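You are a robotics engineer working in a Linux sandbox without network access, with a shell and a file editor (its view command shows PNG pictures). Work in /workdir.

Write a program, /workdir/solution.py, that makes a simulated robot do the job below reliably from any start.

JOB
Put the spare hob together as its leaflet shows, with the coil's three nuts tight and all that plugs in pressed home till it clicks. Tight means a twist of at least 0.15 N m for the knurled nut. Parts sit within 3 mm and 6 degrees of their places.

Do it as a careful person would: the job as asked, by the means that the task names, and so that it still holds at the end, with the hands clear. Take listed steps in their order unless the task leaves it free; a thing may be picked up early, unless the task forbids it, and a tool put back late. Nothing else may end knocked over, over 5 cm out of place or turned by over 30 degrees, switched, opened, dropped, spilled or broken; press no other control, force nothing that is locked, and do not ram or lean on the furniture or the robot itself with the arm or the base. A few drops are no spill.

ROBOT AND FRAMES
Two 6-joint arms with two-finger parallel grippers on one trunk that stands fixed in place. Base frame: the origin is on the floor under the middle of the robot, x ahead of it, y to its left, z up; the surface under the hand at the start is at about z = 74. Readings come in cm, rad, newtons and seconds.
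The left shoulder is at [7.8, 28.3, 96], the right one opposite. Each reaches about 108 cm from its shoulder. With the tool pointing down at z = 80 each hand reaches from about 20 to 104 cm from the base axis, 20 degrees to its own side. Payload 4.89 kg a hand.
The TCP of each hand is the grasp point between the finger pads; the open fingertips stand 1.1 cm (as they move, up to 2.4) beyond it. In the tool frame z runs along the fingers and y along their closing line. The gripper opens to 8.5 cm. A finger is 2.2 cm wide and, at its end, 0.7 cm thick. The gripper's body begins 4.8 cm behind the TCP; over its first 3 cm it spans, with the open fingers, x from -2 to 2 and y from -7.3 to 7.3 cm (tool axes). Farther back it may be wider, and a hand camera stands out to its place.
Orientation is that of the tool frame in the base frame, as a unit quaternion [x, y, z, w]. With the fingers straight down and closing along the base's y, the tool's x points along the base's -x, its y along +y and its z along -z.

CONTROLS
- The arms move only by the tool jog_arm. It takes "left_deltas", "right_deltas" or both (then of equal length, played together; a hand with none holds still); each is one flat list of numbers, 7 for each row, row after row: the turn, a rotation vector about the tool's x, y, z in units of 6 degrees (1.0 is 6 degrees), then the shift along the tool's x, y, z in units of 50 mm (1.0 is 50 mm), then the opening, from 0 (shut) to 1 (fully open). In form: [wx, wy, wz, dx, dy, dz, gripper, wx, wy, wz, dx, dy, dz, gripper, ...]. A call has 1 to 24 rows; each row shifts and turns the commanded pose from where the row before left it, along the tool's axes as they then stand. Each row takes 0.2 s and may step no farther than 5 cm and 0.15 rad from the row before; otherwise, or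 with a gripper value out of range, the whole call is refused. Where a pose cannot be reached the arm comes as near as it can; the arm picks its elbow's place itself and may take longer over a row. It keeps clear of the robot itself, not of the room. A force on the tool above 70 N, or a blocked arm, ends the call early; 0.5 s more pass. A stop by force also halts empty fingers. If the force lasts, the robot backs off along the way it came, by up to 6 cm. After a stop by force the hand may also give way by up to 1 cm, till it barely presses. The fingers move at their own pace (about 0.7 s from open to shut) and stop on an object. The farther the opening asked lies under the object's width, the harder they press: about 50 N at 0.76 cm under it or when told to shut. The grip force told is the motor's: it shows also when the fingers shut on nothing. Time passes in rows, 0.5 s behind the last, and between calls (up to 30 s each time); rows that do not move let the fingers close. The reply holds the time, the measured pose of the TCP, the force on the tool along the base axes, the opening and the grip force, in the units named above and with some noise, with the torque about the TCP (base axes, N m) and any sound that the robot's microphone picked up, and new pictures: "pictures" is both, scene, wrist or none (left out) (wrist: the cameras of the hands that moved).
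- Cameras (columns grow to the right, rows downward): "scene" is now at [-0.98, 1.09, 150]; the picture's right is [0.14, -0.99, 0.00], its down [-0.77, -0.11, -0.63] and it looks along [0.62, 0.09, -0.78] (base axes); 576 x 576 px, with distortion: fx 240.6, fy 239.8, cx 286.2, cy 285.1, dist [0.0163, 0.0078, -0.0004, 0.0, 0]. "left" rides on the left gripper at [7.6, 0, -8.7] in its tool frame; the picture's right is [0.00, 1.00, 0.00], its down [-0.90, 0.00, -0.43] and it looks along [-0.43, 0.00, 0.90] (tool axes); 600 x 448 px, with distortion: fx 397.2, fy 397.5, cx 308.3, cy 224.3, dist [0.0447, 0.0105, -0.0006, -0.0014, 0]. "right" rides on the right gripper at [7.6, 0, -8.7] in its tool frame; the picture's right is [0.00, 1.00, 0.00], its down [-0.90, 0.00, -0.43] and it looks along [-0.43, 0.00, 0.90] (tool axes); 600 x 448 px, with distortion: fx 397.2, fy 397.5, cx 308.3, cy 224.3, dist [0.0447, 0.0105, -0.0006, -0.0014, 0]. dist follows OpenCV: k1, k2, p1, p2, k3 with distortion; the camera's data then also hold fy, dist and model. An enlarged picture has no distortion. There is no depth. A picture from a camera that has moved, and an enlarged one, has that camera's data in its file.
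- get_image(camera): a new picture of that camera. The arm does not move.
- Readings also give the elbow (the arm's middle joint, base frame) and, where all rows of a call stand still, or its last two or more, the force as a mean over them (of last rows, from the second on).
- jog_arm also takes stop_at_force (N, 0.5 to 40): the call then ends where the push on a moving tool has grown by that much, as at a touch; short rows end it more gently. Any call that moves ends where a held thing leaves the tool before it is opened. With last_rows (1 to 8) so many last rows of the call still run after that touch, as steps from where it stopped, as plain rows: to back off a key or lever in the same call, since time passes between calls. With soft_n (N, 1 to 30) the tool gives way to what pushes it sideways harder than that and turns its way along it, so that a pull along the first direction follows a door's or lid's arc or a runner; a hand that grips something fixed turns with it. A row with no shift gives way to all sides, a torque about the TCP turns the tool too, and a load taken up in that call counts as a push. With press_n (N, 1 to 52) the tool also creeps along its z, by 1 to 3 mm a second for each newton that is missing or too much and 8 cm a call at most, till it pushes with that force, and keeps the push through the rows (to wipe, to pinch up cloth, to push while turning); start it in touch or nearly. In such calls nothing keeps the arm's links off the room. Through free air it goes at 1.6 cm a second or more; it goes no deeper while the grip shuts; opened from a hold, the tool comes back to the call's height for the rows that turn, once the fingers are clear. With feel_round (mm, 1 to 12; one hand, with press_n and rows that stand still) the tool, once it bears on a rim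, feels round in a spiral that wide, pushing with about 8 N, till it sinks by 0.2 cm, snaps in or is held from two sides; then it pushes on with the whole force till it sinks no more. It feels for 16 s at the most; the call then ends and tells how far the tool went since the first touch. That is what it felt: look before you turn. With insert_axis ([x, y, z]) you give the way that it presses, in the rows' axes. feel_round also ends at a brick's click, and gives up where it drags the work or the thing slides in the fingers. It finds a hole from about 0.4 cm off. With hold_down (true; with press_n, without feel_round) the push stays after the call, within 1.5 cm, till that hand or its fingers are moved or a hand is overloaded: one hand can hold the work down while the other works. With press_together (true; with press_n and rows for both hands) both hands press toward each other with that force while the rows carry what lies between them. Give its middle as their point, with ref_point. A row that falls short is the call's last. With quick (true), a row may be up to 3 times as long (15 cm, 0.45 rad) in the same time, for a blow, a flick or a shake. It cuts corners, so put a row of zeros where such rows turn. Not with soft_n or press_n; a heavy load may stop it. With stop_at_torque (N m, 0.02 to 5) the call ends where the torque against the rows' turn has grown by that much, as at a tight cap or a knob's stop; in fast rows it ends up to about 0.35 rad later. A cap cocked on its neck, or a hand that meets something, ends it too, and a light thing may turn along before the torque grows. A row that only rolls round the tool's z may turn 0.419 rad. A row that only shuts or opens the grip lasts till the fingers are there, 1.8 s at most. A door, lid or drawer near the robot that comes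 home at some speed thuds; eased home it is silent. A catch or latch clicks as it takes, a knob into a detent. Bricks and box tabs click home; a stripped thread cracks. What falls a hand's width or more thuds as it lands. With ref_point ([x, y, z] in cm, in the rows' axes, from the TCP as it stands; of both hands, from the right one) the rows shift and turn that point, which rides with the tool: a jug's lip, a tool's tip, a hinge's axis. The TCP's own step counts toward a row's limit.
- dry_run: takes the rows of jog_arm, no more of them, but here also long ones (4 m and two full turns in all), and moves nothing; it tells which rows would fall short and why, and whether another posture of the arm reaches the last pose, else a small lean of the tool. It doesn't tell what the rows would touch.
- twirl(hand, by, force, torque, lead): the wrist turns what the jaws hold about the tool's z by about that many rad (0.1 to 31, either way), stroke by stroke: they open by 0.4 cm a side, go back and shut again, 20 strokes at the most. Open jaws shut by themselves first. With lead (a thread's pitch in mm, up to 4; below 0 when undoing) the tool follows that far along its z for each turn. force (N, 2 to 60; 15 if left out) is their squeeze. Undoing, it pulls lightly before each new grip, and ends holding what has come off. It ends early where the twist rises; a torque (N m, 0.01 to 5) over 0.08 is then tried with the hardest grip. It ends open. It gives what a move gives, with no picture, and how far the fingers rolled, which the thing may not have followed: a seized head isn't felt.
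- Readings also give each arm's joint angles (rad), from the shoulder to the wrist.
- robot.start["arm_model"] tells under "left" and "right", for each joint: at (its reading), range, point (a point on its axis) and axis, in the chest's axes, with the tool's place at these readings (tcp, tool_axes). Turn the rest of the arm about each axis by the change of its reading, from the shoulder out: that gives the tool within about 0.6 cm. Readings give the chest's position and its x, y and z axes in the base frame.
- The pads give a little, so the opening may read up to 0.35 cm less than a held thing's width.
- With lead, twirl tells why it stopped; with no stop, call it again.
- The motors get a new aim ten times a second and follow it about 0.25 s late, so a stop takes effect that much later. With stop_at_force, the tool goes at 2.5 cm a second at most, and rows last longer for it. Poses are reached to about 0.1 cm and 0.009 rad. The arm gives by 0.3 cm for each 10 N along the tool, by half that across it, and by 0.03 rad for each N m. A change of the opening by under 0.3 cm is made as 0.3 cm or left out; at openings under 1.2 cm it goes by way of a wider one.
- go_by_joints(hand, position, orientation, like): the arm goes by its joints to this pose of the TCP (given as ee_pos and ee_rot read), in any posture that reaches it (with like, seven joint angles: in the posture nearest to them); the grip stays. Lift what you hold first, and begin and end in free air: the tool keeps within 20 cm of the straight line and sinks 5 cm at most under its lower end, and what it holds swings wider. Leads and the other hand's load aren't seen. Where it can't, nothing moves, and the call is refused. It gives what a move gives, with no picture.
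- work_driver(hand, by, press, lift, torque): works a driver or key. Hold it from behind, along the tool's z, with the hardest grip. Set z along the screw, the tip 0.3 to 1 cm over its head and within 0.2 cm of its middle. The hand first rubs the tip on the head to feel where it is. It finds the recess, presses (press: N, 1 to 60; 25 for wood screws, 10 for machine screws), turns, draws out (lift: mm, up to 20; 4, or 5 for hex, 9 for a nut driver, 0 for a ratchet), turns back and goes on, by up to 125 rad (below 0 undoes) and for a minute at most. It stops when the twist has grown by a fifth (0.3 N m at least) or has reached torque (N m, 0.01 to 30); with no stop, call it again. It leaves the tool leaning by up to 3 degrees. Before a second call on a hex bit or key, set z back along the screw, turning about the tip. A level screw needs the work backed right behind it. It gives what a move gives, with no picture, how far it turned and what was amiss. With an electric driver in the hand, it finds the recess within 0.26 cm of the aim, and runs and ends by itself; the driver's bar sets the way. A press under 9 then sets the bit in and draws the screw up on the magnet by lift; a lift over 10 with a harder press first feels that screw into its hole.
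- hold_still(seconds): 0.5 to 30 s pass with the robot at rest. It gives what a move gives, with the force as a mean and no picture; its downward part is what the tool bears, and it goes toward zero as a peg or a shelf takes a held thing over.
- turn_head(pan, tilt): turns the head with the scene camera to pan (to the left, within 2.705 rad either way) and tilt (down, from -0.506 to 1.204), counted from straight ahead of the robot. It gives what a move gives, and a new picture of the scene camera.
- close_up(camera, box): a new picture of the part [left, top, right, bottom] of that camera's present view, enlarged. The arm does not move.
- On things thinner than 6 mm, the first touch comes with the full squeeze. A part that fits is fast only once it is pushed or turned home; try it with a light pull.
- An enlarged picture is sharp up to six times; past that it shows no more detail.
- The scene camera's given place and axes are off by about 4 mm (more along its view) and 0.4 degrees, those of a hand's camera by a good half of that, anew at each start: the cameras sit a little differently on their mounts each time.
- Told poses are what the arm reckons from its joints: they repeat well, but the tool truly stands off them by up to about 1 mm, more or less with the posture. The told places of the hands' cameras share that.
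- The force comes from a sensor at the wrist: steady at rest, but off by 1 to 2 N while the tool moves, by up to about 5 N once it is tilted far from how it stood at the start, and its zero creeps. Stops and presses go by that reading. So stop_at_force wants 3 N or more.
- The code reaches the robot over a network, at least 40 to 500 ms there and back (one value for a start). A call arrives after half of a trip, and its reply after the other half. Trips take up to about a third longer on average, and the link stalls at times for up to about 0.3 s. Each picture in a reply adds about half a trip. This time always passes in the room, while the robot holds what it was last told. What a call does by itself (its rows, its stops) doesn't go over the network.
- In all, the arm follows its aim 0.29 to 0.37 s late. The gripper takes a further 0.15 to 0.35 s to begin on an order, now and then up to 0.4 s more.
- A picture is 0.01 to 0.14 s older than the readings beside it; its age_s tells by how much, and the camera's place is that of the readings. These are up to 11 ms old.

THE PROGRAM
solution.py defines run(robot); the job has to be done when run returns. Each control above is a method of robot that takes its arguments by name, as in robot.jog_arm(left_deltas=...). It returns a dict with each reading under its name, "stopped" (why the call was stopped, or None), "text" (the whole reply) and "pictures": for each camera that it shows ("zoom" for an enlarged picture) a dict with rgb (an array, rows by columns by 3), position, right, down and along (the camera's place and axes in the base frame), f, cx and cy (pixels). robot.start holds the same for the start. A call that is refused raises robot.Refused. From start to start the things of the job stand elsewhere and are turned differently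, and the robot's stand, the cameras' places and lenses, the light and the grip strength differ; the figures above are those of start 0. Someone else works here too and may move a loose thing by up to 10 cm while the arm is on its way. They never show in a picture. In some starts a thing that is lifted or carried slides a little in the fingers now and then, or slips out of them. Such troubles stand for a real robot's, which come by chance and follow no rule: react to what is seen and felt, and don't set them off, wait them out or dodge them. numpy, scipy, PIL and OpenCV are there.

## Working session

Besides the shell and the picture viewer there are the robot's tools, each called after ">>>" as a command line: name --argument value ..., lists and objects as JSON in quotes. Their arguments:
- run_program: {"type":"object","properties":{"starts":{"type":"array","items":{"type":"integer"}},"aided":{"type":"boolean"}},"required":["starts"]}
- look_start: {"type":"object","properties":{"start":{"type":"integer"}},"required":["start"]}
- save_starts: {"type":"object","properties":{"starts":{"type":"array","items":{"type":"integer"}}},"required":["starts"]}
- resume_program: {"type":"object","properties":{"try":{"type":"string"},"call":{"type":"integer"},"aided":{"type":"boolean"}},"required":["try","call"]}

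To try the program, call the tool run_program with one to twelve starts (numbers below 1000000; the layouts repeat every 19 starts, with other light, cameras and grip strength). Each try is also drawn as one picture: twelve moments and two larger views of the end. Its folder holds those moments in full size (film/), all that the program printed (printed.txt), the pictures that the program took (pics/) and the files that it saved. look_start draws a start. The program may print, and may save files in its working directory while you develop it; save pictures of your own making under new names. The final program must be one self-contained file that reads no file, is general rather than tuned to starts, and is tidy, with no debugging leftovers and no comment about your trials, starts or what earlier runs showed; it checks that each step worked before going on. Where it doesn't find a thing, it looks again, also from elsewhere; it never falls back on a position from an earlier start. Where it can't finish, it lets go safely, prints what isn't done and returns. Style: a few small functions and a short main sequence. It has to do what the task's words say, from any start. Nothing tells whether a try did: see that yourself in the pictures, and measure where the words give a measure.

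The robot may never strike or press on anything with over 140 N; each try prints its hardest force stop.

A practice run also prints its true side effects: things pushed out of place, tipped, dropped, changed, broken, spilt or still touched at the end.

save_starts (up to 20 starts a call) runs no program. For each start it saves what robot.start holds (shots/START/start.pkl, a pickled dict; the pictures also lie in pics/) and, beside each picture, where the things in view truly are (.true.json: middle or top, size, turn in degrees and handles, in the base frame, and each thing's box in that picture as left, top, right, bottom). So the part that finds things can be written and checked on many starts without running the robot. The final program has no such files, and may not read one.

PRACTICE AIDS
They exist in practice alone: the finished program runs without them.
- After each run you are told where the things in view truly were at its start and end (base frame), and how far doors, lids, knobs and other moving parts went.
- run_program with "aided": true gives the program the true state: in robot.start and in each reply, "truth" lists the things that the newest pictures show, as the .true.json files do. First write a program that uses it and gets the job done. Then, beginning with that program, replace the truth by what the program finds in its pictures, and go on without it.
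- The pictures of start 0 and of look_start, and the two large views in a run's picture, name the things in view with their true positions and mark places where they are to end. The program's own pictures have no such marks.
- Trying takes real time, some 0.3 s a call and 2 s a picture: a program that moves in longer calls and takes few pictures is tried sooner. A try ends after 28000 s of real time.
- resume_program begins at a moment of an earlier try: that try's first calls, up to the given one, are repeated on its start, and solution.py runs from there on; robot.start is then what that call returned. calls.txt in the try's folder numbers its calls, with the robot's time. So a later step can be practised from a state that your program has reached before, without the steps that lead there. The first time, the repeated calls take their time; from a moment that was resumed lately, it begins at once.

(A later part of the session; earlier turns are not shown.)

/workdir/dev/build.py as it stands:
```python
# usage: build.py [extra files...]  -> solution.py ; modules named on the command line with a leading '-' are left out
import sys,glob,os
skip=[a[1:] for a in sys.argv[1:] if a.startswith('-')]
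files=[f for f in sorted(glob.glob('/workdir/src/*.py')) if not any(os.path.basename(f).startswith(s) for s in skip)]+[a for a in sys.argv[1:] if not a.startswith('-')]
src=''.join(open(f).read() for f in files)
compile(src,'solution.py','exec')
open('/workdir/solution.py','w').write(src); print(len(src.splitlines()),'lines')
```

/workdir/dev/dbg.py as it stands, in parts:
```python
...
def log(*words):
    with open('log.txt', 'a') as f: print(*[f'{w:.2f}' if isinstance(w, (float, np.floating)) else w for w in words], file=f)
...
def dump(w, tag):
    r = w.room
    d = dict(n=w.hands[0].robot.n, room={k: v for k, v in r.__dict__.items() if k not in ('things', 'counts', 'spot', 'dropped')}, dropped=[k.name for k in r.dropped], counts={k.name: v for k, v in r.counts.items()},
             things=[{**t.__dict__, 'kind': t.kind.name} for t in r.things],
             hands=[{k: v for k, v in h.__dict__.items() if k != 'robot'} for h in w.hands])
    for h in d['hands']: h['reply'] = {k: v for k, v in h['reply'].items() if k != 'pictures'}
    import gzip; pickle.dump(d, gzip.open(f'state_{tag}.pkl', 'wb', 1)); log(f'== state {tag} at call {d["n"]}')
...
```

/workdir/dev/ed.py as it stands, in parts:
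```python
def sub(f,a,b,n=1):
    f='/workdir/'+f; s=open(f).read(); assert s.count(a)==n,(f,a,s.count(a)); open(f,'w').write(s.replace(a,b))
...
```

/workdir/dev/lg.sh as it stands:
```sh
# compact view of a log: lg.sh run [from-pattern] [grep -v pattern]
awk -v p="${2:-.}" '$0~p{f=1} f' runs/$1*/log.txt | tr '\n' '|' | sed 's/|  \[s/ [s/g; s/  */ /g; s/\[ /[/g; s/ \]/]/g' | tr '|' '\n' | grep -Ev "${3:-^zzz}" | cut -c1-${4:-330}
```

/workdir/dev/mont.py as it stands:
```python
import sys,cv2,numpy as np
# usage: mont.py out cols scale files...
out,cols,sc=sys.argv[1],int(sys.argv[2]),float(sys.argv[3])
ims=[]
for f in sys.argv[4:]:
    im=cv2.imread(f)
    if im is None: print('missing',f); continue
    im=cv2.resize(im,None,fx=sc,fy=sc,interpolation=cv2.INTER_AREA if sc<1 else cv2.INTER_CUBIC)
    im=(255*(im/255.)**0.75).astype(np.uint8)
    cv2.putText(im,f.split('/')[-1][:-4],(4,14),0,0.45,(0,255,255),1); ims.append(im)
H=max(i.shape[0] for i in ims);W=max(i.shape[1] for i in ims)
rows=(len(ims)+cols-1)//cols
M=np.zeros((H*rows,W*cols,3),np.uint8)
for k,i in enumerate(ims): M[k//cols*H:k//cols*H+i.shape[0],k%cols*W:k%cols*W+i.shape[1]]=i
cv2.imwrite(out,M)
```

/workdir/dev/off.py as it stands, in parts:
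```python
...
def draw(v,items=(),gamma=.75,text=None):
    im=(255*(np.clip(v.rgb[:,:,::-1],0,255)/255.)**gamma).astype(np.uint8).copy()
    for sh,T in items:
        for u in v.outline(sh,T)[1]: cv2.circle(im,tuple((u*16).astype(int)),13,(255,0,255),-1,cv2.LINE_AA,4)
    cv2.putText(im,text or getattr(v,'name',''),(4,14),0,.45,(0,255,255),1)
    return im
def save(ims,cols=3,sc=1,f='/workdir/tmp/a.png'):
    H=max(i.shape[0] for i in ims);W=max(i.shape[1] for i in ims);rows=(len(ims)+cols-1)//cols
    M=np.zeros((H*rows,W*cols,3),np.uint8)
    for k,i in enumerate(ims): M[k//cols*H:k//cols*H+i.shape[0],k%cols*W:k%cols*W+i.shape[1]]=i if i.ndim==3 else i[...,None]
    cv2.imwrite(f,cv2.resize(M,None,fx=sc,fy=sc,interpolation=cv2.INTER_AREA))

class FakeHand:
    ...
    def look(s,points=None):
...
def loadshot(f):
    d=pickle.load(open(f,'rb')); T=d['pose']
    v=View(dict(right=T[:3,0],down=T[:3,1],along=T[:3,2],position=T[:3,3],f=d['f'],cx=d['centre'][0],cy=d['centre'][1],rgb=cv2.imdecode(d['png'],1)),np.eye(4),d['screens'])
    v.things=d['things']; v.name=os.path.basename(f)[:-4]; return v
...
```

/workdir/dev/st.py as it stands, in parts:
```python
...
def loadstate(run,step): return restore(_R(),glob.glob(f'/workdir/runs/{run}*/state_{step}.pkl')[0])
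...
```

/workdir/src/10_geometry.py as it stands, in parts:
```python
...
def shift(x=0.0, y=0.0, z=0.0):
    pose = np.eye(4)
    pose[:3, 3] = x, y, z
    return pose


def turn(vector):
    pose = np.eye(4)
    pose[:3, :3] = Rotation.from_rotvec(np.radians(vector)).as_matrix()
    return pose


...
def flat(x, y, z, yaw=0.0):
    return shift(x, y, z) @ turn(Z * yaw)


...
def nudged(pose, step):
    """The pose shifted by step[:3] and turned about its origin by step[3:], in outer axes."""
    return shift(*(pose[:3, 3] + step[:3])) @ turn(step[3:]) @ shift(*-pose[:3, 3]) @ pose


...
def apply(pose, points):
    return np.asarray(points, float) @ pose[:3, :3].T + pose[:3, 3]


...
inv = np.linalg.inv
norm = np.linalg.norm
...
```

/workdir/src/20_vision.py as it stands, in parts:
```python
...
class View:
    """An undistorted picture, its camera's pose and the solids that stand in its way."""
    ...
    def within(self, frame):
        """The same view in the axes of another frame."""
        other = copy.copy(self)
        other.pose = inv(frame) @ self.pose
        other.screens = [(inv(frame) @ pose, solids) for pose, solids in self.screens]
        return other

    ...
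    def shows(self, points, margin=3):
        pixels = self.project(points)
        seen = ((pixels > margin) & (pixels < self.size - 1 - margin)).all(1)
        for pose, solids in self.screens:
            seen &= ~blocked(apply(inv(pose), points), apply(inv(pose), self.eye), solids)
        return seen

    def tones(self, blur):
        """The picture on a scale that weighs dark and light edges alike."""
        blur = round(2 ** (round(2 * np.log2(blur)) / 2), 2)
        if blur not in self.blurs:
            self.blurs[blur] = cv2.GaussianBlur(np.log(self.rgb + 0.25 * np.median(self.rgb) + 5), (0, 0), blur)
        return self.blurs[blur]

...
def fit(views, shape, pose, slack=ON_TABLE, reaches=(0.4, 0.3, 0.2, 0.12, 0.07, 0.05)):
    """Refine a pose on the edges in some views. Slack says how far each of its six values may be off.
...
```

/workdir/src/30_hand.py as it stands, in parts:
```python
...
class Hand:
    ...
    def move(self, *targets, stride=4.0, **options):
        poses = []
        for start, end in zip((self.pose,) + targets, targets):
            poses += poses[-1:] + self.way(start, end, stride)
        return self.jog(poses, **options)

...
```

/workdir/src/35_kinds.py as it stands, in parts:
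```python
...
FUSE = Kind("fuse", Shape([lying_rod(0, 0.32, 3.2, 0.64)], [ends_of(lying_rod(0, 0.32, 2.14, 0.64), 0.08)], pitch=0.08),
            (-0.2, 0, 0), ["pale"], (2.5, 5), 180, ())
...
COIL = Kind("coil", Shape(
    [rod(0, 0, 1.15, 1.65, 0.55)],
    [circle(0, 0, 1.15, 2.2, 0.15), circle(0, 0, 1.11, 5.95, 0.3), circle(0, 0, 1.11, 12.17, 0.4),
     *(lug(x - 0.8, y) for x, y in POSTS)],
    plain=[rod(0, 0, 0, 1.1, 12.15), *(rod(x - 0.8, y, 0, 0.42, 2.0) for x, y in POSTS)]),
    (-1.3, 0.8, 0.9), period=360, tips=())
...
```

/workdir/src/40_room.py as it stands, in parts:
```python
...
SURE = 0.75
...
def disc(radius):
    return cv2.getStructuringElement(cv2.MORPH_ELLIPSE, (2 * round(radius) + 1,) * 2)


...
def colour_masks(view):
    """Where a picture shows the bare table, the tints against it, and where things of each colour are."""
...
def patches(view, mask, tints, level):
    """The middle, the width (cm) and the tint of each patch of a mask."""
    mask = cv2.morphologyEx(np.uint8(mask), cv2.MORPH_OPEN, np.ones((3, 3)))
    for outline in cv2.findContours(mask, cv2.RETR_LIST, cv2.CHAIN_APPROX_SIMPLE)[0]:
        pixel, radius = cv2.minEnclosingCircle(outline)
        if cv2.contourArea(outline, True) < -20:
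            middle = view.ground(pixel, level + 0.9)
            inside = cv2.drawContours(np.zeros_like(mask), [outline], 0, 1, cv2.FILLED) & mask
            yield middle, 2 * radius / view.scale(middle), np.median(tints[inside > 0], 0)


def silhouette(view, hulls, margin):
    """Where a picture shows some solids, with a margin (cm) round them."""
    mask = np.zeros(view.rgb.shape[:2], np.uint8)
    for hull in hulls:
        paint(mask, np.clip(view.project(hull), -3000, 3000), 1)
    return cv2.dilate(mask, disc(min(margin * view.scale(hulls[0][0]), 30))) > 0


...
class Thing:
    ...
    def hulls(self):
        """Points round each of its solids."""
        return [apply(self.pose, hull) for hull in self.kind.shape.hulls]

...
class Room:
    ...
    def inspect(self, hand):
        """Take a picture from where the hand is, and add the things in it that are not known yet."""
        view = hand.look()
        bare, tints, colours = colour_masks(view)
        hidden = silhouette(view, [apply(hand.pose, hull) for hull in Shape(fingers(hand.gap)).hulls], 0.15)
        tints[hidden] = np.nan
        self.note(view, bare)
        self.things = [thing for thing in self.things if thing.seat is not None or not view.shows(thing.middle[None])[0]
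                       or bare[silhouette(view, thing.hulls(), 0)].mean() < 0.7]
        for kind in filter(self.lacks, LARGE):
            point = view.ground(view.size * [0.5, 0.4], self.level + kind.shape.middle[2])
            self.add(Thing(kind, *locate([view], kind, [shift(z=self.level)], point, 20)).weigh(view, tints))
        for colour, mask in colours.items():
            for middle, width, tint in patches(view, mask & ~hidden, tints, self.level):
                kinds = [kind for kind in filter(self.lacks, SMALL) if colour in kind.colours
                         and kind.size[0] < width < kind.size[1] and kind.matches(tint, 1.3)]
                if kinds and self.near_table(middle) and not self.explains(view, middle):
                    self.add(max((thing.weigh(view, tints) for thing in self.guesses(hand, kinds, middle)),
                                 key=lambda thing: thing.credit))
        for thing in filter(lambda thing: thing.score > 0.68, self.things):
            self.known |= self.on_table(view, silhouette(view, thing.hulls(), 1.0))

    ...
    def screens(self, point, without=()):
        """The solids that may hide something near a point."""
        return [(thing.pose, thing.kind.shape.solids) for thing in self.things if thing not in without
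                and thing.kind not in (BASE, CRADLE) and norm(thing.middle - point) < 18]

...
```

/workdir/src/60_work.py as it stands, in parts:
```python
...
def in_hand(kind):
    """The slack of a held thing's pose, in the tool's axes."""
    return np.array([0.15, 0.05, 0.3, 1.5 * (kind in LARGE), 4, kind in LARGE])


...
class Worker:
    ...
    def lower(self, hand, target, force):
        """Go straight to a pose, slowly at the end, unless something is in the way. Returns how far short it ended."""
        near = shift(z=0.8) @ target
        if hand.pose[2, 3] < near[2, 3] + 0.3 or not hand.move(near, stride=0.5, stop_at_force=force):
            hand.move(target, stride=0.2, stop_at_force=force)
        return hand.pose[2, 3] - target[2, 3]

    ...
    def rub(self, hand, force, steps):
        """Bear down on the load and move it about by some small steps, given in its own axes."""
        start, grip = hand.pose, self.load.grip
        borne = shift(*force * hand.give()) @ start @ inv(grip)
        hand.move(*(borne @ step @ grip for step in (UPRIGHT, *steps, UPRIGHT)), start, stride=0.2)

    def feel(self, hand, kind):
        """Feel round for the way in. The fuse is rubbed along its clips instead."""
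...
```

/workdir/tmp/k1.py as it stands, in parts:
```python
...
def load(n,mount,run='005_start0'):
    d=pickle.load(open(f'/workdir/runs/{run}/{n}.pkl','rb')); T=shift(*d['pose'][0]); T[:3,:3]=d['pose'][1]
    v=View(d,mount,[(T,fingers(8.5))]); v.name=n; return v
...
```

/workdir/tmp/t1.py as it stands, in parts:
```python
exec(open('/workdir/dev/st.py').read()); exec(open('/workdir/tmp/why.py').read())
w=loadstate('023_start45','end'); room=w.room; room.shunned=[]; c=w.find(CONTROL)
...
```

```bash
cd /workdir && cat dev/off.py | head -40; for s in 40 42 43 44; do f=$(find runs/023_start$s -name log.txt); awk '/MOVE.*fuse/{p=1} /MOVE.*spacer/{p=0} p' $f | grep -E -A1 "^(sight|gripped|held|base|review)" | grep -v '^--' | tr '\n' ' ' | cut -c1-700; echo; done; ls runs/023_start40 | head -20
```

```text
import sys,glob,pickle,os,time,json
for f in sorted(glob.glob('/workdir/src/*.py')): exec(compile(open(f).read(),f,'exec'))
np.set_printoptions(precision=3,suppress=True,linewidth=170)
def mkview(d,mount=np.eye(4)):
    T=d['told']; v=View(dict(right=T[:3,0],down=T[:3,1],along=T[:3,2],position=T[:3,3],f=d['f'],cx=d['centre'][0],cy=d['centre'][1],rgb=d['rgb']),mount,[(d['tool'],fingers(d['gap']))])
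    v.tool,v.gap,v.side,v.name=d['tool'],d['gap'],d['side'],d['name']; return v
def sweep(s): return [mkview(d) for d in pickle.load(open(sorted(glob.glob(f'/workdir/runs/*_start{s}/sweep.pkl'))[-1],'rb'))]
def draw(v,items=(),gamma=.75,text=None):
    im=(255*(np.clip(v.rgb[:,:,::-1],0,255)/255.)**gamma).astype(np.uint8).copy()
    for sh,T in items:
        for u in v.outline(sh,T)[1]: cv2.circle(im,tuple((u*16).astype(int)),13,(255,0,255),-1,cv2.LINE_AA,4)
    cv2.putText(im,text or getattr(v,'name',''),(4,14),0,.45,(0,255,255),1)
    return im
def save(ims,cols=3,sc=1,f='/workdir/tmp/a.png'):
    H=max(i.shape[0] for i in ims);W=max(i.shape[1] for i in ims);rows=(len(ims)+cols-1)//cols
    M=np.zeros((H*rows,W*cols,3),np.uint8)
    for k,i in enumerate(ims): M[k//cols*H:k//cols*H+i.shape[0],k%cols*W:k%cols*W+i.shape[1]]=i if i.ndim==3 else i[...,None]
    cv2.imwrite(f,cv2.resize(M,None,fx=sc,fy=sc,interpolation=cv2.INTER_AREA))

class FakeHand:
    """replays one recorded lookout"""
    def __init__(s,d):
        s.d=d; s.pose=d['tool']; s.gap=d['gap']; s.side=d['side']; s.big=None; s.zooms=0
    def look(s,points=None):
        d=s.d; v=mkview(d,d['mount'])
        if points is None: return v
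        s.zooms+=1
        if s.big is None:
            K=3; s.f=d['f']*K; s.c=(d['centre']+.5)*K-.5
            H,W=d['rgb'].shape[:2]; s.big=cv2.resize(d['rgb'],None,fx=K,fy=K,interpolation=cv2.INTER_CUBIC)
            for f,c,png in d['tiles']:
                im=cv2.imdecode(png,1); k=s.f/f
                M=np.array([[k,0,s.c[0]-k*c[0]],[0,k,s.c[1]-k*c[1]]])
                cv2.warpAffine(im,M,(W*K,H*K),s.big,cv2.INTER_CUBIC,cv2.BORDER_TRANSPARENT)
        px=v.project(points); size=v.size
        low=np.clip(px.min(0)-15,0,size-100); high=np.clip(px.max(0)+15,low+100,size)
        l,h=(low*3).astype(int),(high*3).astype(int)
        e=dict(d); e['rgb']=s.big[l[1]:h[1],l[0]:h[0]]; k=min(600/(h-l)[0],600/(h-l)[1])
        e['rgb']=cv2.resize(e['rgb'],None,fx=k,fy=k,interpolation=cv2.INTER_CUBIC if k>1 else cv2.INTER_AREA)
        e['f']=s.f*k; e['centre']=(s.c-l+.5)*k-.5
sight fuse in its cradle 0.89 [-0.25 -0.22] -0.00   [s056] gripped 0.70 [ 0.05 -0.03] 0.00   [s057] held 0.76 0.28 [-0.08  0.03 -0.25] [0.   0.47 0.  ]   [s058] base 0.74 [-0.03 -0.14  0.09] [-0.03  0.31 -0.07]   [s059] 

sight fuse in its cradle 0.85 [-0.05  0.07] -0.02   [s056] gripped 0.75 [-0.01 -0.04] 0.00   [s057] held 0.62 0.26 [-0.02 -0.02 -0.24] [-0.    0.73 -0.  ]   [s058] base 0.70 [-0.02 -0.08  0.08] [ 0.19  0.27 -0.05]   [s059] 

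sight fuse in its cradle 0.89 [-0.1   0.12] -0.16   [s053] gripped 0.72 [-0.02 -0.03] 0.00   [s054] held 0.59 0.12 [ 0.11 -0.    0.05] [ 0.   -0.25 -0.  ]   [s055] base 0.74 [ 0.09 -0.13  0.02] [-0.19  0.29 -0.11]   [s056] base 0.76 [ 0.06 -0.01 -0.01] [-0.07  0.16  0.11]   [s057] review 0.79 [-0.01 -0.06] -0.34   [s058] base 0.82 [-0.16  0.11 -0.02] [-0.02  0.17  0.02]   [s059] 

sight fuse in its cradle 0.86 [-0.04  0.07] 0.02   [s056] gripped 0.86 [-0.01 -0.04] 0.00   [s057] held 0.92 0.26 [-0.01 -0.04 -0.25] [-0.   -0.06 -0.  ]   [s058] base 0.67 [-0.16 -0.    0.07] [-0.11  0.46 -0.31]   [s059] 

calls.txt
film
film.png
log.txt
pics
printed.txt
s001_sight.jpg
s001_sight.pkl
s002_gripped.jpg
s002_gripped.pkl
s003_held.jpg
s003_held.pkl
s004_base.jpg
s004_base.pkl
s005_base.jpg
s005_base.pkl
s006_review.jpg
s006_review.pkl
s007_sight.jpg
s007_sight.pkl
```

```bash
cd /workdir && python3 dev/mont.py tmp/a.png 4 0.6 runs/023_start40/s057*.jpg runs/023_start40/s058*.jpg runs/023_start42/s057*.jpg runs/023_start42/s058*.jpg runs/023_start43/s054*.jpg runs/023_start43/s055*.jpg runs/023_start44/s057*.jpg runs/023_start44/s058*.jpg; sed -n 40,80p dev/off.py
```

```text
        e['f']=s.f*k; e['centre']=(s.c-l+.5)*k-.5
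        return mkview(e,d['mount'])
def recs(s): return pickle.load(open(f'/workdir/runs/009_start{s}/sweep.pkl','rb'))
def truth(s):
    d=json.load(open(f'/workdir/shots/{s}/pics/000_scene.true.json'))
    return d if isinstance(d,list) else d['things']
def loadshot(f):
    d=pickle.load(open(f,'rb')); T=d['pose']
    v=View(dict(right=T[:3,0],down=T[:3,1],along=T[:3,2],position=T[:3,3],f=d['f'],cx=d['centre'][0],cy=d['centre'][1],rgb=cv2.imdecode(d['png'],1)),np.eye(4),d['screens'])
    v.things=d['things']; v.name=os.path.basename(f)[:-4]; return v
def kind_of(solids): return next((k for k in SMALL+LARGE if len(k.shape.solids)==len(solids) and np.allclose(k.shape.solids[0][2],solids[0][2]) and np.allclose(k.shape.solids[0][1],solids[0][1])),None)
```

View /workdir/tmp/a.png

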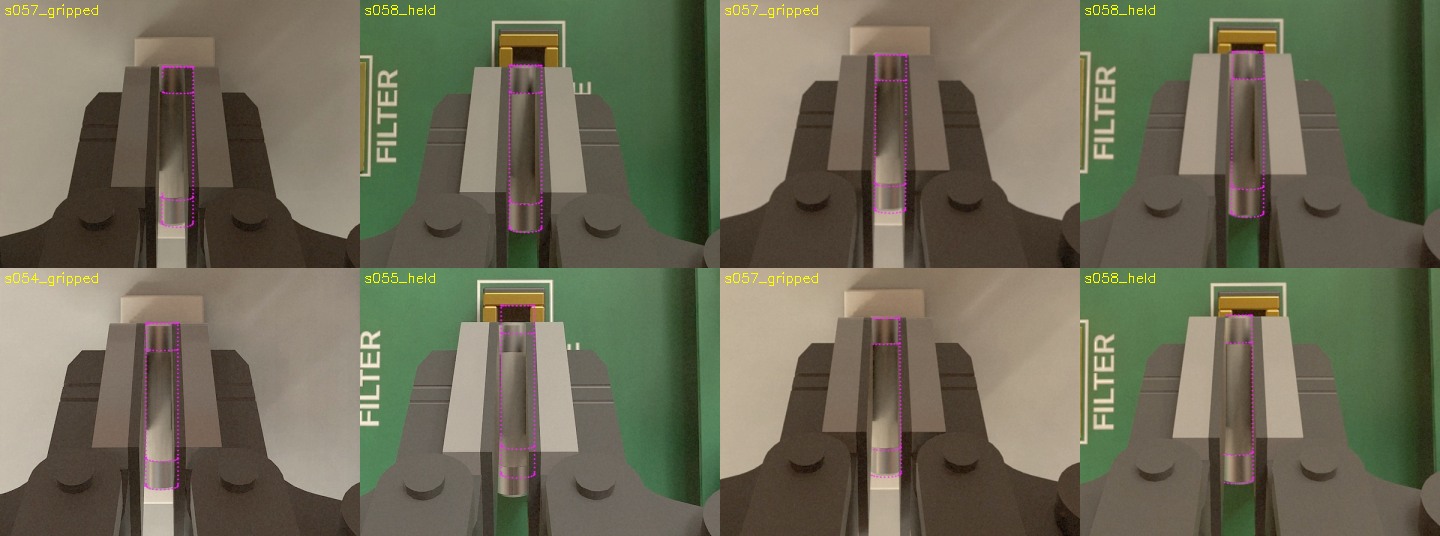

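```bash
cd /workdir && cat > tmp/x.py <<'EOF'
def GROUPS(w):
    rng = np.random.default_rng(int(w.hands[0].lens['f'] * 100)); real = w.thread
    ring = [shift(.2 * np.cos(a), .2 * np.sin(a)) for a in np.arange(9) * np.pi / 4]
    cross = [flat(x, y, 0, a) for x, y in ((.15, 0), (0, .15), (-.15, 0), (0, -.15)) for a in (1.2, -1.2)]
    variants = dict(ring=ring, yaw=[turn(Z * a) for a in (1.5, -1.5)], cross=cross, feel=None)
    def thread(hand, kind, tool):
        if kind is not COIL: return real(hand, kind, tool)
        real(hand, kind, tool); k = 0; home = shift(*(hand.pose - tool)[:2, 3]) @ tool
        for _ in range(30):
            aim = nudged(home, np.r_[rng.normal(0, .07, 2), 0, 0, 0, rng.normal(0, .35)])
            hand.move(shift(z=.8) @ aim, stride=.3); a = w.lower(hand, shift(z=-.3) @ aim, 5) - .3
            if a < .12: log('free', a); continue
            name = list(variants)[k % 4]; k += 1
            if name == 'feel': w.feel(hand, kind)
            else: w.rub(hand, 10, variants[name])
            b = w.lower(hand, shift(z=-.3) @ shift(*(hand.pose - aim)[:2, 3]) @ aim, 5) - .3
            hand.look(); log('TRY', name, a, b, [(t['centre'], t.get('yaw'), t.get('tilt')) for t in TRUTH[-1] if 'coil' in t['name']])
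            if k == 16: break
        return True
    w.thread = thread
    return (9, 10, 11, 12), 0
EOF
python3 dev/build.py dev/dbg.py dev/e1.py tmp/x.py
cat > tmp/tf.py <<'EOF'
exec(open('/workdir/dev/off.py').read())
import re
cases=[]
for f in sorted(glob.glob('/workdir/runs/0*_start*/s*_gripped.pkl')):
    d=pickle.load(open(f,'rb'))
    if d['things'][0][0]!='fuse': continue
    n=int(os.path.basename(f)[1:4]); h=os.path.dirname(f)+f'/s{n+1:03}_held.pkl'
    if os.path.exists(h): cases.append((f,h))
pickle.dump(cases,open('/workdir/tmp/fusecases.pkl','wb'))
for f,h in cases:
    g=loadshot(f); v=loadshot(h); tool=g.screens[0][0]; pose=inv(tool)@g.things[0][1]
    first,sc=fit([g.within(tool)],FUSE.shape,pose,in_hand(FUSE))
    rel=lambda p:(inv(pose)@p@[0,0,.32,1])[:3]-[0,0,.32]
    print(f[14:27],'eye',apply(inv(pose),v.eye),'first',rel(first),round(sc,2),'held',rel(v.things[0][1]))
EOF
python3 tmp/tf.py
```

```text
1857 lines
018_start20/s eye [ 1.668 -0.273 13.81 ] first [-0.009 -0.001 -0.055] 0.67 held [ 0.033 -0.039 -0.057]
018_start22/s eye [-11.117  -0.061   6.112] first [ 0.032  0.001 -0.02 ] 0.91 held [ 0.043  0.073 -0.099]
018_start23/s eye [ 1.58   0.098 13.539] first [-0.001  0.005 -0.145] 0.77 held [-0.09   0.05  -0.013]
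018_start27/s eye [ 1.329  0.139 14.232] first [ 0.001  0.001 -0.115] 0.7 held [ 0.066 -0.005 -0.05 ]
018_start28/s eye [-11.361   0.595   6.268] first [-0.029 -0.004  0.006] 0.69 held [-0.066  0.045 -0.112]
021_start34/s eye [ 1.65  -0.219 13.924] first [-0.013 -0.001 -0.125] 0.89 held [-0.025  0.    -0.334]
021_start36/s eye [ 2.111 -0.05  13.39 ] first [-0.013 -0.001 -0.021] 0.89 held [-0.023 -0.    -0.038]
021_start56/s eye [ 2.076 -0.087 13.721] first [-0.011  0.003 -0.099] 0.92 held [ 0.024  0.    -0.042]
023_start38/s eye [ 1.579 -0.085 14.282] first [-0.015  0.    -0.044] 0.87 held [ 0.019  0.047 -0.025]
023_start39/s eye [ 1.688 -0.019 13.436] first [ 0.027  0.046 -0.206] 0.75 held [ 0.052  0.079 -0.194]
023_start40/s eye [ 1.854  0.05  14.164] first [-0.     0.001 -0.076] 0.71 held [-0.194 -0.031  0.107]
023_start41/s eye [ 2.018  0.077 13.768] first [-0.002  0.002 -0.115] 0.84 held [ 0.017  0.024 -0.126]
023_start42/s eye [ 1.477  0.225 14.198] first [ 0.002 -0.003 -0.189] 0.81 held [-0.136  0.022  0.006]
023_start43/s eye [ 1.455 -0.079 13.571] first [-0.035  0.004 -0.119] 0.7 held [ 0.085  0.006 -0.107]
023_start44/s eye [ 1.466 -0.078 14.072] first [ 0.007 -0.003 -0.175] 0.9 held [-0.128  0.037  0.04 ]
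026_start43/s eye [ 1.575 -0.045 13.588] first [-0.039 -0.006 -0.164] 0.85 held [-0.2   -0.021  0.007]
026_start44/s eye [ 1.573 -0.079 14.104] first [-0.002 -0.002 -0.138] 0.86 held [ 0.048  0.005 -0.006]
026_start44/s eye [-1.588  0.022 14.274] first [0.001 0.    0.002] 0.64 held [ 0.    -0.12   0.027]
026_start44/s eye [-1.393 -0.188 14.379] first [0.004 0.    0.011] 0.16 held [ 0.021 -0.032  0.205]
026_start44/s eye [-1.747  0.737 14.391] first [-0.001 -0.     0.001] 0.47 held [ 0.052  0.612 -0.211]
```

>>> run_program --starts '[39,44]' --aided true

```text
start 39: the program ran to its end; ended at 773 s after 413 calls; force stops 0; side effects: none; picture: runs/027_start39/film.png
truly, at the start (base frame, cm): fan middle [87.2, -20.9, 74.7], turned 0.0 degrees; heat sink middle [77.4, -15.5, 75.2], turned 72.0 degrees; copper choke middle [67.3, 15.2, 74.7], turned -35.0 degrees; copper coil middle [99.5, -8.6, 74.9], turned -92.0 degrees; white spacer middle [60.6, -2.5, 75.4], turned -32.0 degrees; white spacer middle [77.0, -6.7, 75.4], turned 137.0 degrees; white spacer middle [81.9, -8.5, 75.4], turned -12.0 degrees; glass-topped cover middle [94.5, 38.3, 77.7], turned 2.0 degrees; black capacitor middle [68.9, -32.3, 74.8], turned -123.0 degrees; black capacitor middle [86.4, -10.2, 74.8], turned 162.0 degrees; blue relay middle [68.1, -22.0, 74.9], turned -160.0 degrees; yellow filter middle [81.1, -25.3, 74.6], turned 168.0 degrees; fuse middle [75.8, 47.8, 75.2], turned -90.0 degrees; control board middle [68.3, 3.7, 75.2], turned -88.0 degrees; knurled nut middle [74.7, -25.5, 74.7], turned -105.0 degrees; knurled nut middle [65.6, -14.6, 74.7], turned -96.0 degrees
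truly, at the end (base frame, cm): fan middle [87.2, -20.9, 74.7], turned 0.0 degrees; heat sink middle [77.4, -15.5, 75.2], turned 72.0 degrees; copper choke middle [58.0, 8.0, 74.7], turned -40.0 degrees; copper coil middle [82.0, 10.6, 78.7], turned -88.0 degrees; white spacer middle [88.6, 10.8, 76.5], turned -20.0 degrees; white spacer middle [76.7, 2.8, 76.5], turned 158.0 degrees; white spacer middle [76.1, 17.8, 76.5], turned -4.0 degrees; glass-topped cover middle [94.5, 38.3, 77.7], turned 2.0 degrees; black capacitor middle [68.9, -32.3, 74.8], turned -123.0 degrees; black capacitor middle [86.4, -10.2, 74.8], turned 162.0 degrees; blue relay middle [68.1, -22.0, 74.9], turned -160.0 degrees; yellow filter middle [81.1, -25.3, 74.6], turned 168.0 degrees; fuse middle [75.8, 47.8, 75.2], turned -90.0 degrees; control board middle [62.1, 22.0, 77.4], turned -90.0 degrees; knurled nut middle [74.7, -25.5, 74.7], turned -105.0 degrees; knurled nut middle [65.6, -14.6, 74.7], turned -96.0 degrees
ALL DONE

start 44: the program ran to its end; ended at 464 s after 328 calls; force stops 0; side effects: none; picture: runs/027_start44/film.png
truly, at the start (base frame, cm): fan middle [73.7, -19.7, 74.7], turned -148.0 degrees; heat sink middle [65.6, -28.8, 75.2], turned -7.0 degrees; copper choke middle [53.5, 18.2, 74.7], turned -96.0 degrees; copper coil middle [88.5, -12.2, 74.9], turned -91.0 degrees; white spacer middle [76.4, -10.0, 75.4], turned 12.0 degrees; white spacer middle [46.4, -32.8, 75.4], turned 82.0 degrees; white spacer middle [65.8, 0.2, 75.4], turned 130.0 degrees; glass-topped cover middle [82.6, 43.6, 77.7], turned -106.0 degrees; black capacitor middle [55.4, -11.1, 74.8], turned 142.0 degrees; black capacitor middle [53.5, -0.7,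 74.8], turned -10.0 degrees; blue relay middle [59.3, -2.9, 74.9], turned -38.0 degrees; yellow filter middle [73.7, -35.1, 74.6], turned -112.0 degrees; fuse middle [65.8, 47.8, 75.2], turned -90.0 degrees; control board middle [59.6, 43.5, 75.2], turned 60.0 degrees; knurled nut middle [57.5, 9.9, 74.7], turned -118.0 degrees; knurled nut middle [84.6, -23.9, 74.7], turned -171.0 degrees
truly, at the end (base frame, cm): fan middle [73.7, -19.7, 74.7], turned -148.0 degrees; heat sink middle [65.6, -28.8, 75.2], turned -7.0 degrees; copper choke middle [53.5, 18.2, 74.7], turned -96.0 degrees; copper coil middle [88.5, -12.2, 74.9], turned -91.0 degrees; white spacer middle [74.8, 20.8, 76.5], turned 14.0 degrees; white spacer middle [86.9, 13.2, 76.5], turned 78.0 degrees; white spacer middle [65.8, 0.2, 75.4], turned 130.0 degrees; glass-topped cover middle [82.6, 43.6, 77.7], turned -106.0 degrees; black capacitor middle [55.4, -11.1, 74.8], turned 142.0 degrees; black capacitor middle [53.5, -0.7, 74.8], turned -10.0 degrees; blue relay middle [59.3, -2.9, 74.9], turned -38.0 degrees; yellow filter middle [73.7, -35.1, 74.6], turned -112.0 degrees; fuse middle [65.8, 47.8, 75.2], turned -90.0 degrees; control board middle [59.6, 43.5, 75.2], turned 60.0 degrees; knurled nut middle [57.5, 9.9, 74.7], turned -118.0 degrees; knurled nut middle [84.6, -23.9, 74.7], turned -171.0 degrees
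GAVE UP 11 the spacer is nowhere to be seen
```

```bash
cd /workdir && grep -E "^(TRY|free)" runs/027_start39/log.txt | cut -c1-120; sh dev/lg.sh 027_start44 . '^zzz' 420 | grep -vE "^(held|aim|lowered|depth|seated|base|review|grip|==|real)" | head -40
```

```text
free 0.01
TRY ring 0.18 -0.01 [([82.2, 10.7, 78.8], -89.0, 0)]
TRY yaw 0.39 -0.04 [([82.1, 10.6, 78.8], -89.0, 0)]
TRY cross 0.14 -0.06 [([82.1, 10.6, 78.8], -89.0, 0)]
free 0.10
TRY feel 0.34 -0.16 [([82.0, 10.6, 78.7], -89.0, 0)]
free 0.08
TRY ring 0.23 -0.15 [([82.0, 10.7, 78.8], -89.0, 0)]
TRY yaw 0.37 0.15 [([82.1, 10.7, 79.1], -88.0, 1)]
free -0.16
free -0.16
TRY cross 0.18 -0.19 [([82.1, 10.8, 78.8], -88.0, 0)]
TRY feel 0.14 -0.22 [([82.0, 10.9, 78.7], -88.0, 0)]
TRY ring 0.15 -0.19 [([82.0, 10.8, 78.8], -88.0, 0)]
TRY yaw 0.16 -0.21 [([82.2, 10.7, 78.8], -88.0, 0)]
TRY cross 0.17 -0.20 [([82.1, 10.8, 78.8], -88.0, 0)]
free -0.11
free -0.18
free 0.11
TRY feel 0.13 -0.21 [([81.8, 10.6, 78.7], -88.0, 0)]
free -0.00
TRY ring 0.20 -0.16 [([82.2, 10.6, 78.8], -89.0, 0)]
free 0.10
TRY yaw 0.15 0.12 [([82.2, 10.7, 79.1], -88.0, 1)]
TRY cross 0.20 -0.20 [([82.1, 10.9, 78.7], -88.0, 0)]
TRY feel 0.20 -0.21 [([82.0, 10.6, 78.7], -88.0, 0)]
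calibrated True
calibrated True
room [('capacitor', 56.0, -11.0, 0.92), ('spacer', 46.0, -33.0, 0.96), ('nut', 85.0, -24.0, 0.78), ('filter', 74.0, -35.0, 0.92), ('fan', 74.0, -20.0, 0.93), ('heat sink', 66.0, -29.0, 0.78), ('spacer', 76.0, -10.0, 0.91), ('nut', 99.0, -19.0, 0.76), ('red cap', 94.0, -28.0, 0.91), ('coil', 88.0, -12.0, 0.84), ('relay', 59.0, -3.0, 0.82), ('nut', 58.0, 10.0, 0.81), ('capacitor', 54.0, -1.0, 0.76), ('knob', 62.0, -10.
MOVE right spacer 1 0.60 [46.47 -32.8 75.4] [48. 8.]
sight spacer 0.92 [-0. -0.07] -0.18 [s001]
put 0.41 [-0.7, -0.3, 1.8]
MOVE left spacer 2 0.60 [48. 8. 75.4] [86.85 13.29]
sight spacer 0.93 [-0.01 0.02] 1.21 [s003]
MOVE left spacer 2 0.60 [76.47 -9.89 75.4] [74.83 20.75]
sight spacer 0.94 [-0.02 -0.1] -0.12 [s009]
GAVE UP 11 the spacer is nowhere to be seen
```

```bash
cd /workdir && ls runs/027_start44/pics | wc -l; ls runs/027_start44/pics | head -30 | tr '\n' ' '; grep -a "^room" runs/027_start44/log.txt | cut -c400-900; grep -a "^room" runs/023_start44/log.txt; cat dev/st.py; python3 - <<'EOF'
import json,glob
for f in sorted(glob.glob('/workdir/runs/027_start44/pics/*.json'))[:400]:
    if f.endswith('true.json'): continue
    d=json.load(open(f))
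    if d.get('f',d.get('fx',0))<450: print(f[-16:],d.get('position'),end=' | ')
EOF
```

```text
472
000_left.json 000_left.png 000_right.json 000_right.png 000_scene.json 000_scene.png 002_zoom.json 002_zoom.png 004_zoom.json 004_zoom.png 007_zoom.json 007_zoom.png 009_zoom.json 009_zoom.png 011_zoom.json 011_zoom.png 014_zoom.json 014_zoom.png 020_zoom.json 020_zoom.png 021_zoom.json 021_zoom.png 022_zoom.json 022_zoom.png 023_zoom.json 023_zoom.png 024_zoom.json 024_zoom.png 025_zoom.json 025_zoom.png , ('knob', 62.0, -10.0, 0.83), ('choke', 53.0, 18.0, 0.85), ('base', 77.0, 13.0, 0.88), ('control board', 60.0, 44.0, 0.89), ('cover', 82.0, 44.0, 0.91)]
room [('capacitor', 55.0, -11.0, 0.91), ('spacer', 46.0, -33.0, 0.95), ('nut', 85.0, -24.0, 0.8), ('filter', 74.0, -35.0, 0.91), ('fan', 74.0, -20.0, 0.9), ('heat sink', 66.0, -29.0, 0.78), ('spacer', 76.0, -10.0, 0.91), ('nut', 99.0, -19.0, 0.79), ('red cap', 94.0, -28.0, 0.91), ('coil', 88.0, -12.0, 0.85), ('relay', 59.0, -3.0, 0.81), ('nut', 57.0, 10.0, 0.83), ('choke', 54.0, 18.0, 0.75), ('knob', 62.0, -10.0, 0.84), ('capacitor', 54.0, -1.0, 0.92), ('base', 77.0, 13.0, 0.87), ('control board', 60.0, 44.0, 0.89), ('cover', 82.0, 44.0, 0.91)]
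# offline: loadstate(run, step) -> Worker with a dummy robot
exec(open('/workdir/dev/t_plan.py').read().split("if __name__")[0])
_src=open('/workdir/dev/dbg.py').read()
exec(_src[_src.index('class Spy'):])
class _R:
    start={}; Refused=Exception
def loadstate(run,step): return restore(_R(),glob.glob(f'/workdir/runs/{run}*/state_{step}.pkl')[0])
def told(m): return f"{m.hand.side[0].upper()}{['D','>','='][m.use]}{m.thing.kind.name[:5]} play{m.play} ({m.target[0,3]:.0f},{m.target[1,3]:.0f},up{m.target[2,2]:.0f}) tilt {tilt_of(m.thing.pose@m.grip):.0f}/{tilt_of(m.target@m.grip):.0f}"
cs/000_left.json [59.97, 35.53, 113.42] | s/000_right.json [49.38, -30.56, 113.51] | s/000_scene.json [-0.18, 0.71, 151.26] | cs/020_zoom.json [45.25, -35.03, 111.9] | cs/036_zoom.json [60.16, -35.15, 112.14] | cs/083_zoom.json [72.1, -35.21, 111.99] | cs/114_zoom.json [72.17, -8.08, 111.96] | cs/125_zoom.json [60.11, -7.97, 112.02] | cs/150_zoom.json [45.21, -7.94, 112.11] | cs/164_zoom.json [45.07, 20.07, 112.15] | cs/170_zoom.json [59.97, 20.11, 112.24] | cs/183_zoom.json [71.98, 20.19, 112.23] | cs/196_zoom.json [49.94, 24.19, 112.08] | cs/208_zoom.json [55.0, 46.92, 112.17] | cs/213_zoom.json [78.09, 47.2, 112.25] | cs/246_zoom.json [79.25, 13.3, 93.24] | cs/254_zoom.json [79.29, 13.4, 91.62] | cs/267_zoom.json [67.32, 20.82, 93.18] | cs/276_zoom.json [67.21, 20.82, 91.59] | cs/281_zoom.json [39.13, -28.99, 111.95] | cs/283_zoom.json [54.18, -29.08, 112.06] | cs/290_zoom.json [66.02, -29.02, 111.99] | cs/296_zoom.json [66.03, -2.07, 112.04] | cs/299_zoom.json [54.24, -2.09, 112.0] | cs/302_zoom.json [39.13, -2.0, 112.02] | cs/305_zoom.json [38.95, 26.04, 112.2] | cs/307_zoom.json [54.07, 26.16, 112.18] | cs/310_zoom.json [66.0, 26.18, 112.23] | cs/316_zoom.json [43.92, 30.08, 112.18] | cs/319_zoom.json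 [48.98, 47.26, 112.13] | cs/322_zoom.json [72.05, 47.23, 112.2] | cs/325_zoom.json [39.16, -40.98, 111.92] | cs/327_zoom.json [54.08, -40.98, 111.98] | cs/333_zoom.json [66.2, -41.15, 112.04] | cs/340_zoom.json [66.14, -14.13, 111.95] | cs/344_zoom.json [54.13, -13.96, 111.94] | cs/349_zoom.json [39.16, -13.96, 112.05] | cs/352_zoom.json [38.98, 14.08, 112.28] | cs/355_zoom.json [54.08, 14.17, 112.29] | cs/358_zoom.json [65.97, 14.09, 112.2] | cs/362_zoom.json [43.86, 18.16, 112.14] | cs/366_zoom.json [49.15, 47.1, 112.27] | cs/369_zoom.json [71.97, 46.99, 112.29] | 
```

```bash
cd /workdir && P=runs/027_start44/pics; python3 dev/mont.py tmp/a.png 3 0.8 $P/114_zoom.png $P/125_zoom.png $P/150_zoom.png $P/296_zoom.png $P/299_zoom.png $P/358_zoom.png
```

```text
(no output)
```

View /workdir/tmp/a.png

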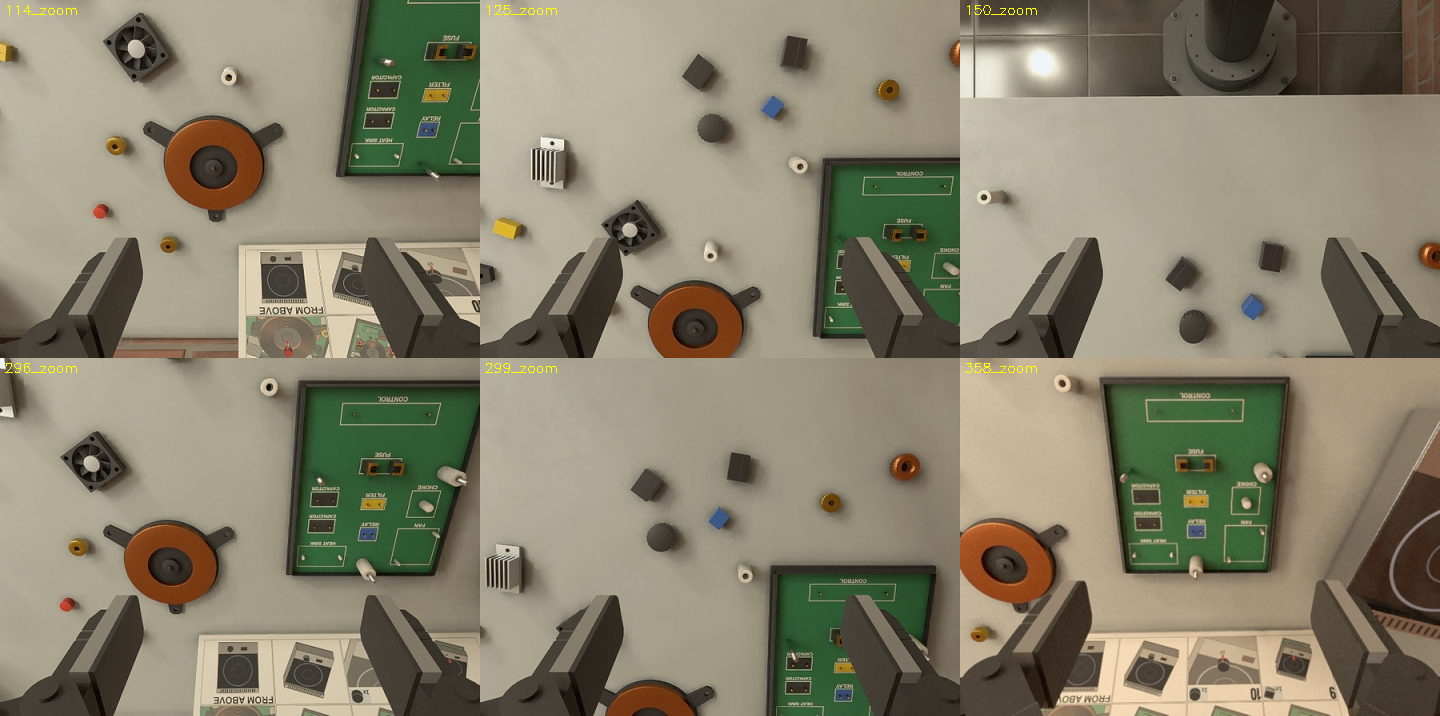

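```bash
cd /workdir && cat > tmp/tm.py <<'EOF'
exec(open('/workdir/dev/off.py').read())
def pic(run,n):
    d=json.load(open(f'/workdir/runs/{run}/pics/{n}_zoom.json')); d['rgb']=cv2.imread(f'/workdir/runs/{run}/pics/{n}_zoom.png')[:,:,::-1]; d.setdefault('f',d.get('fx')); return View(d)
ims=[]
for n in (125,296,299,358):
    v=pic('027_start44',n); bare,t,c=colour_masks(v)
    slope = np.sqrt(sum(part ** 2 for part in np.gradient(v.tones(1.4), axis=(0, 1))).sum(2))
    im=draw(v); im[c['pale']]//=2; im[...,2][slope>.04]=255; ims.append(im)
    print(n,[(m[:2].round(),round(w,1),tt.round(1)) for m,w,tt in patches(v,c['pale'],t,74) if norm(m[:2]-[65.8,.2])<4])
save(ims,2,1)
EOF
python3 tmp/tm.py
```

```text
125 []
296 []
299 []
358 []
```

View /workdir/tmp/a.png

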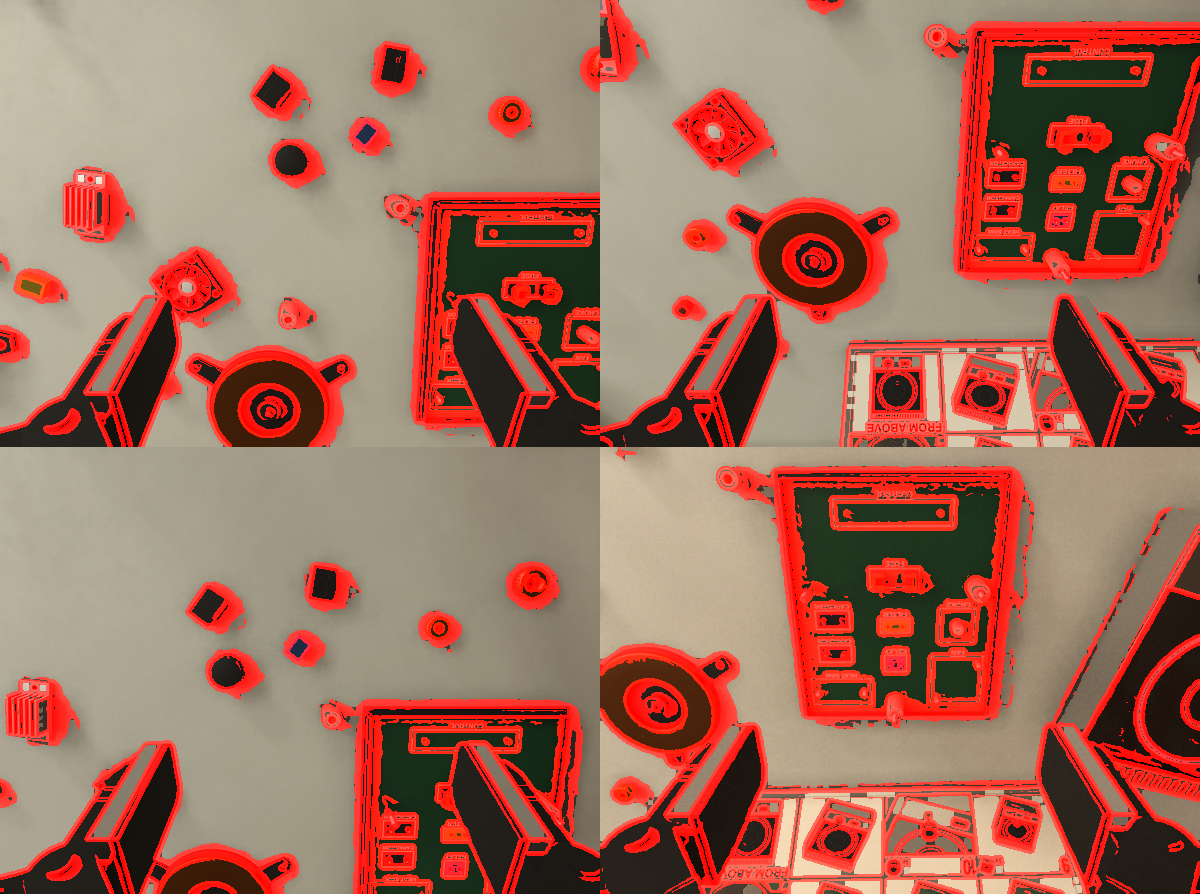

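```bash
cd /workdir && cat dev/allroom.sh; cat dev/t_room.py 2>/dev/null | head -40; cat dev/ed.py; ls dev; ls runs/*/sweep.pkl | wc -l
```

```text
(OMP_NUM_THREADS=1 python3 dev/t_room.py 7 8 9 10 11 12 > tmp/o1.txt 2>&1 & OMP_NUM_THREADS=1 python3 dev/t_room.py 13 14 15 16 17 18 > tmp/o2.txt 2>&1; wait); cat tmp/o1.txt tmp/o2.txt
exec(open('/workdir/dev/off.py').read())
NAMES={'heat sink':'heat sink','copper choke':'choke','copper coil':'coil','white spacer':'spacer','glass-topped cover':'cover','black capacitor':'capacitor','blue relay':'relay','yellow filter':'filter','fuse':'fuse in its cradle','control board':'control board','knurled nut':'nut','fan':'fan'}
NEED={'base':1,'choke':1,'heat sink':1,'fan':1,'filter':1,'relay':1,'capacitor':2,'control board':1,'fuse in its cradle':1,'spacer':3,'coil':1,'nut':3,'red cap':1,'cover':1,'knob':1}
for s in map(int,sys.argv[1:]):
    t0=time.time(); room=Room(); z=0
    for d in recs(s):
        h=FakeHand(d); room.inspect(h); z+=h.zooms
    pickle.dump(([(t.kind.name,t.pose,t.score) for t in room.things],room.bare,room.known,room.wall,room.front),open(f'/workdir/tmp/room{s}.pkl','wb'))
    got={}
    for t in room.things: got.setdefault(t.kind.name,[]).append(t)
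    msg=[]
    for n in set(NEED)|set(got):
        g=got.get(n,[])
        if len(g)!=NEED.get(n,len(g)): msg.append(f'{n}:'+' '.join(f'({t.middle[0]:.0f},{t.middle[1]:.0f} {t.score:.2f})' for t in g))
    errs=[]
    for tr in truth(s):
        n=NAMES.get(tr['name'])
        if n and n not in('coil',):
            e=min([norm(t.middle[:2]-tr['centre'][:2]) for t in got.get(n,[])]+[99])
            if e>.5: msg.append(f'MISS {n} {tr["centre"][:2]} e={e:.1f}')
            else: errs.append(e)
    print(s,f'{time.time()-t0:.0f}s zooms {z} maxerr {max(errs):.2f} wall {room.wall:.1f} front {room.front:.1f} minscore {min(t.score for t in room.things):.2f} |',' ; '.join(msg),flush=True)
def sub(f,a,b,n=1):
    f='/workdir/'+f; s=open(f).read(); assert s.count(a)==n,(f,a,s.count(a)); open(f,'w').write(s.replace(a,b))
def between(f,a,b,new):
    """replace from the start of a up to (not including) b"""
    f='/workdir/'+f; s=open(f).read(); i=s.index(a); j=s.index(b,i) if b else len(s); open(f,'w').write(s[:i]+new+s[j:])
allroom.sh
base0.py
build.py
cam0.py
dbg.py
e1.py
e2.py
ed.py
hunts.py
kin0.py
lg.sh
meas.py
mk.sh
mont.py
off.py
st.py
stat.py
sweep.py
t_map.py
t_plan.py
t_room.py
t_show.py
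t_tint.py
t_travel.py
24
```

```bash
cd /workdir && (time sh dev/allroom.sh) 2>&1 | cut -c1-200; python3 - <<'EOF'
exec(open('/workdir/dev/ed.py').read())
sub('src/40_room.py','''    mask = cv2.morphologyEx(np.uint8(mask), cv2.MORPH_OPEN, np.ones((3, 3)))
    for outline''','''    mask = cv2.morphologyEx(np.uint8(mask), cv2.MORPH_OPEN, np.ones((3, 3)))
    for outline''')
sub('src/40_room.py','''        for colour, mask in colours.items():
            for middle, width, tint in patches(view, mask & ~hidden, tints, self.level):
''','''        for thing in filter(lambda thing: thing.score > SURE and view.shows(np.vstack(thing.hulls())).any(), self.things):
            colours["pale"] &= ~silhouette(view, thing.hulls(), 0.7)
        for colour, mask in colours.items():
            for middle, width, tint in patches(view, mask & ~hidden, tints, self.level):
''')
EOF
cat > tmp/tm.py <<'EOF'
exec(open('/workdir/dev/st.py').read())
w=loadstate('027_start44','end')
def pic(run,n):
    d=json.load(open(f'/workdir/runs/{run}/pics/{n}_zoom.json')); d['rgb']=cv2.imread(f'/workdir/runs/{run}/pics/{n}_zoom.png')[:,:,::-1]; d.setdefault('f',d.get('fx')); return View(d)
ims=[]
for n in (125,296,299,358):
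    v=pic('027_start44',n); bare,t,c=colour_masks(v)
    for thing in w.room.things: c['pale']&=~silhouette(v,thing.hulls(),.7)
    im=draw(v); im[...,2][cv2.morphologyEx(np.uint8(c['pale']),cv2.MORPH_OPEN,disc(3))>0]=255; ims.append(im)
    for r in (1,3): print(n,r,[(m[:2].round(),round(w,1),tt.round(1)) for m,w,tt in patches(v,cv2.morphologyEx(np.uint8(c['pale']),cv2.MORPH_OPEN,disc(r)),t,74) if norm(m[:2]-[65.8,.2])<4])
save(ims,2,.8)
EOF
python3 tmp/tm.py
```

```text
Still running in the background as job /tmp/bash_jobs.1000/21617544e78f (pid 10103).
```

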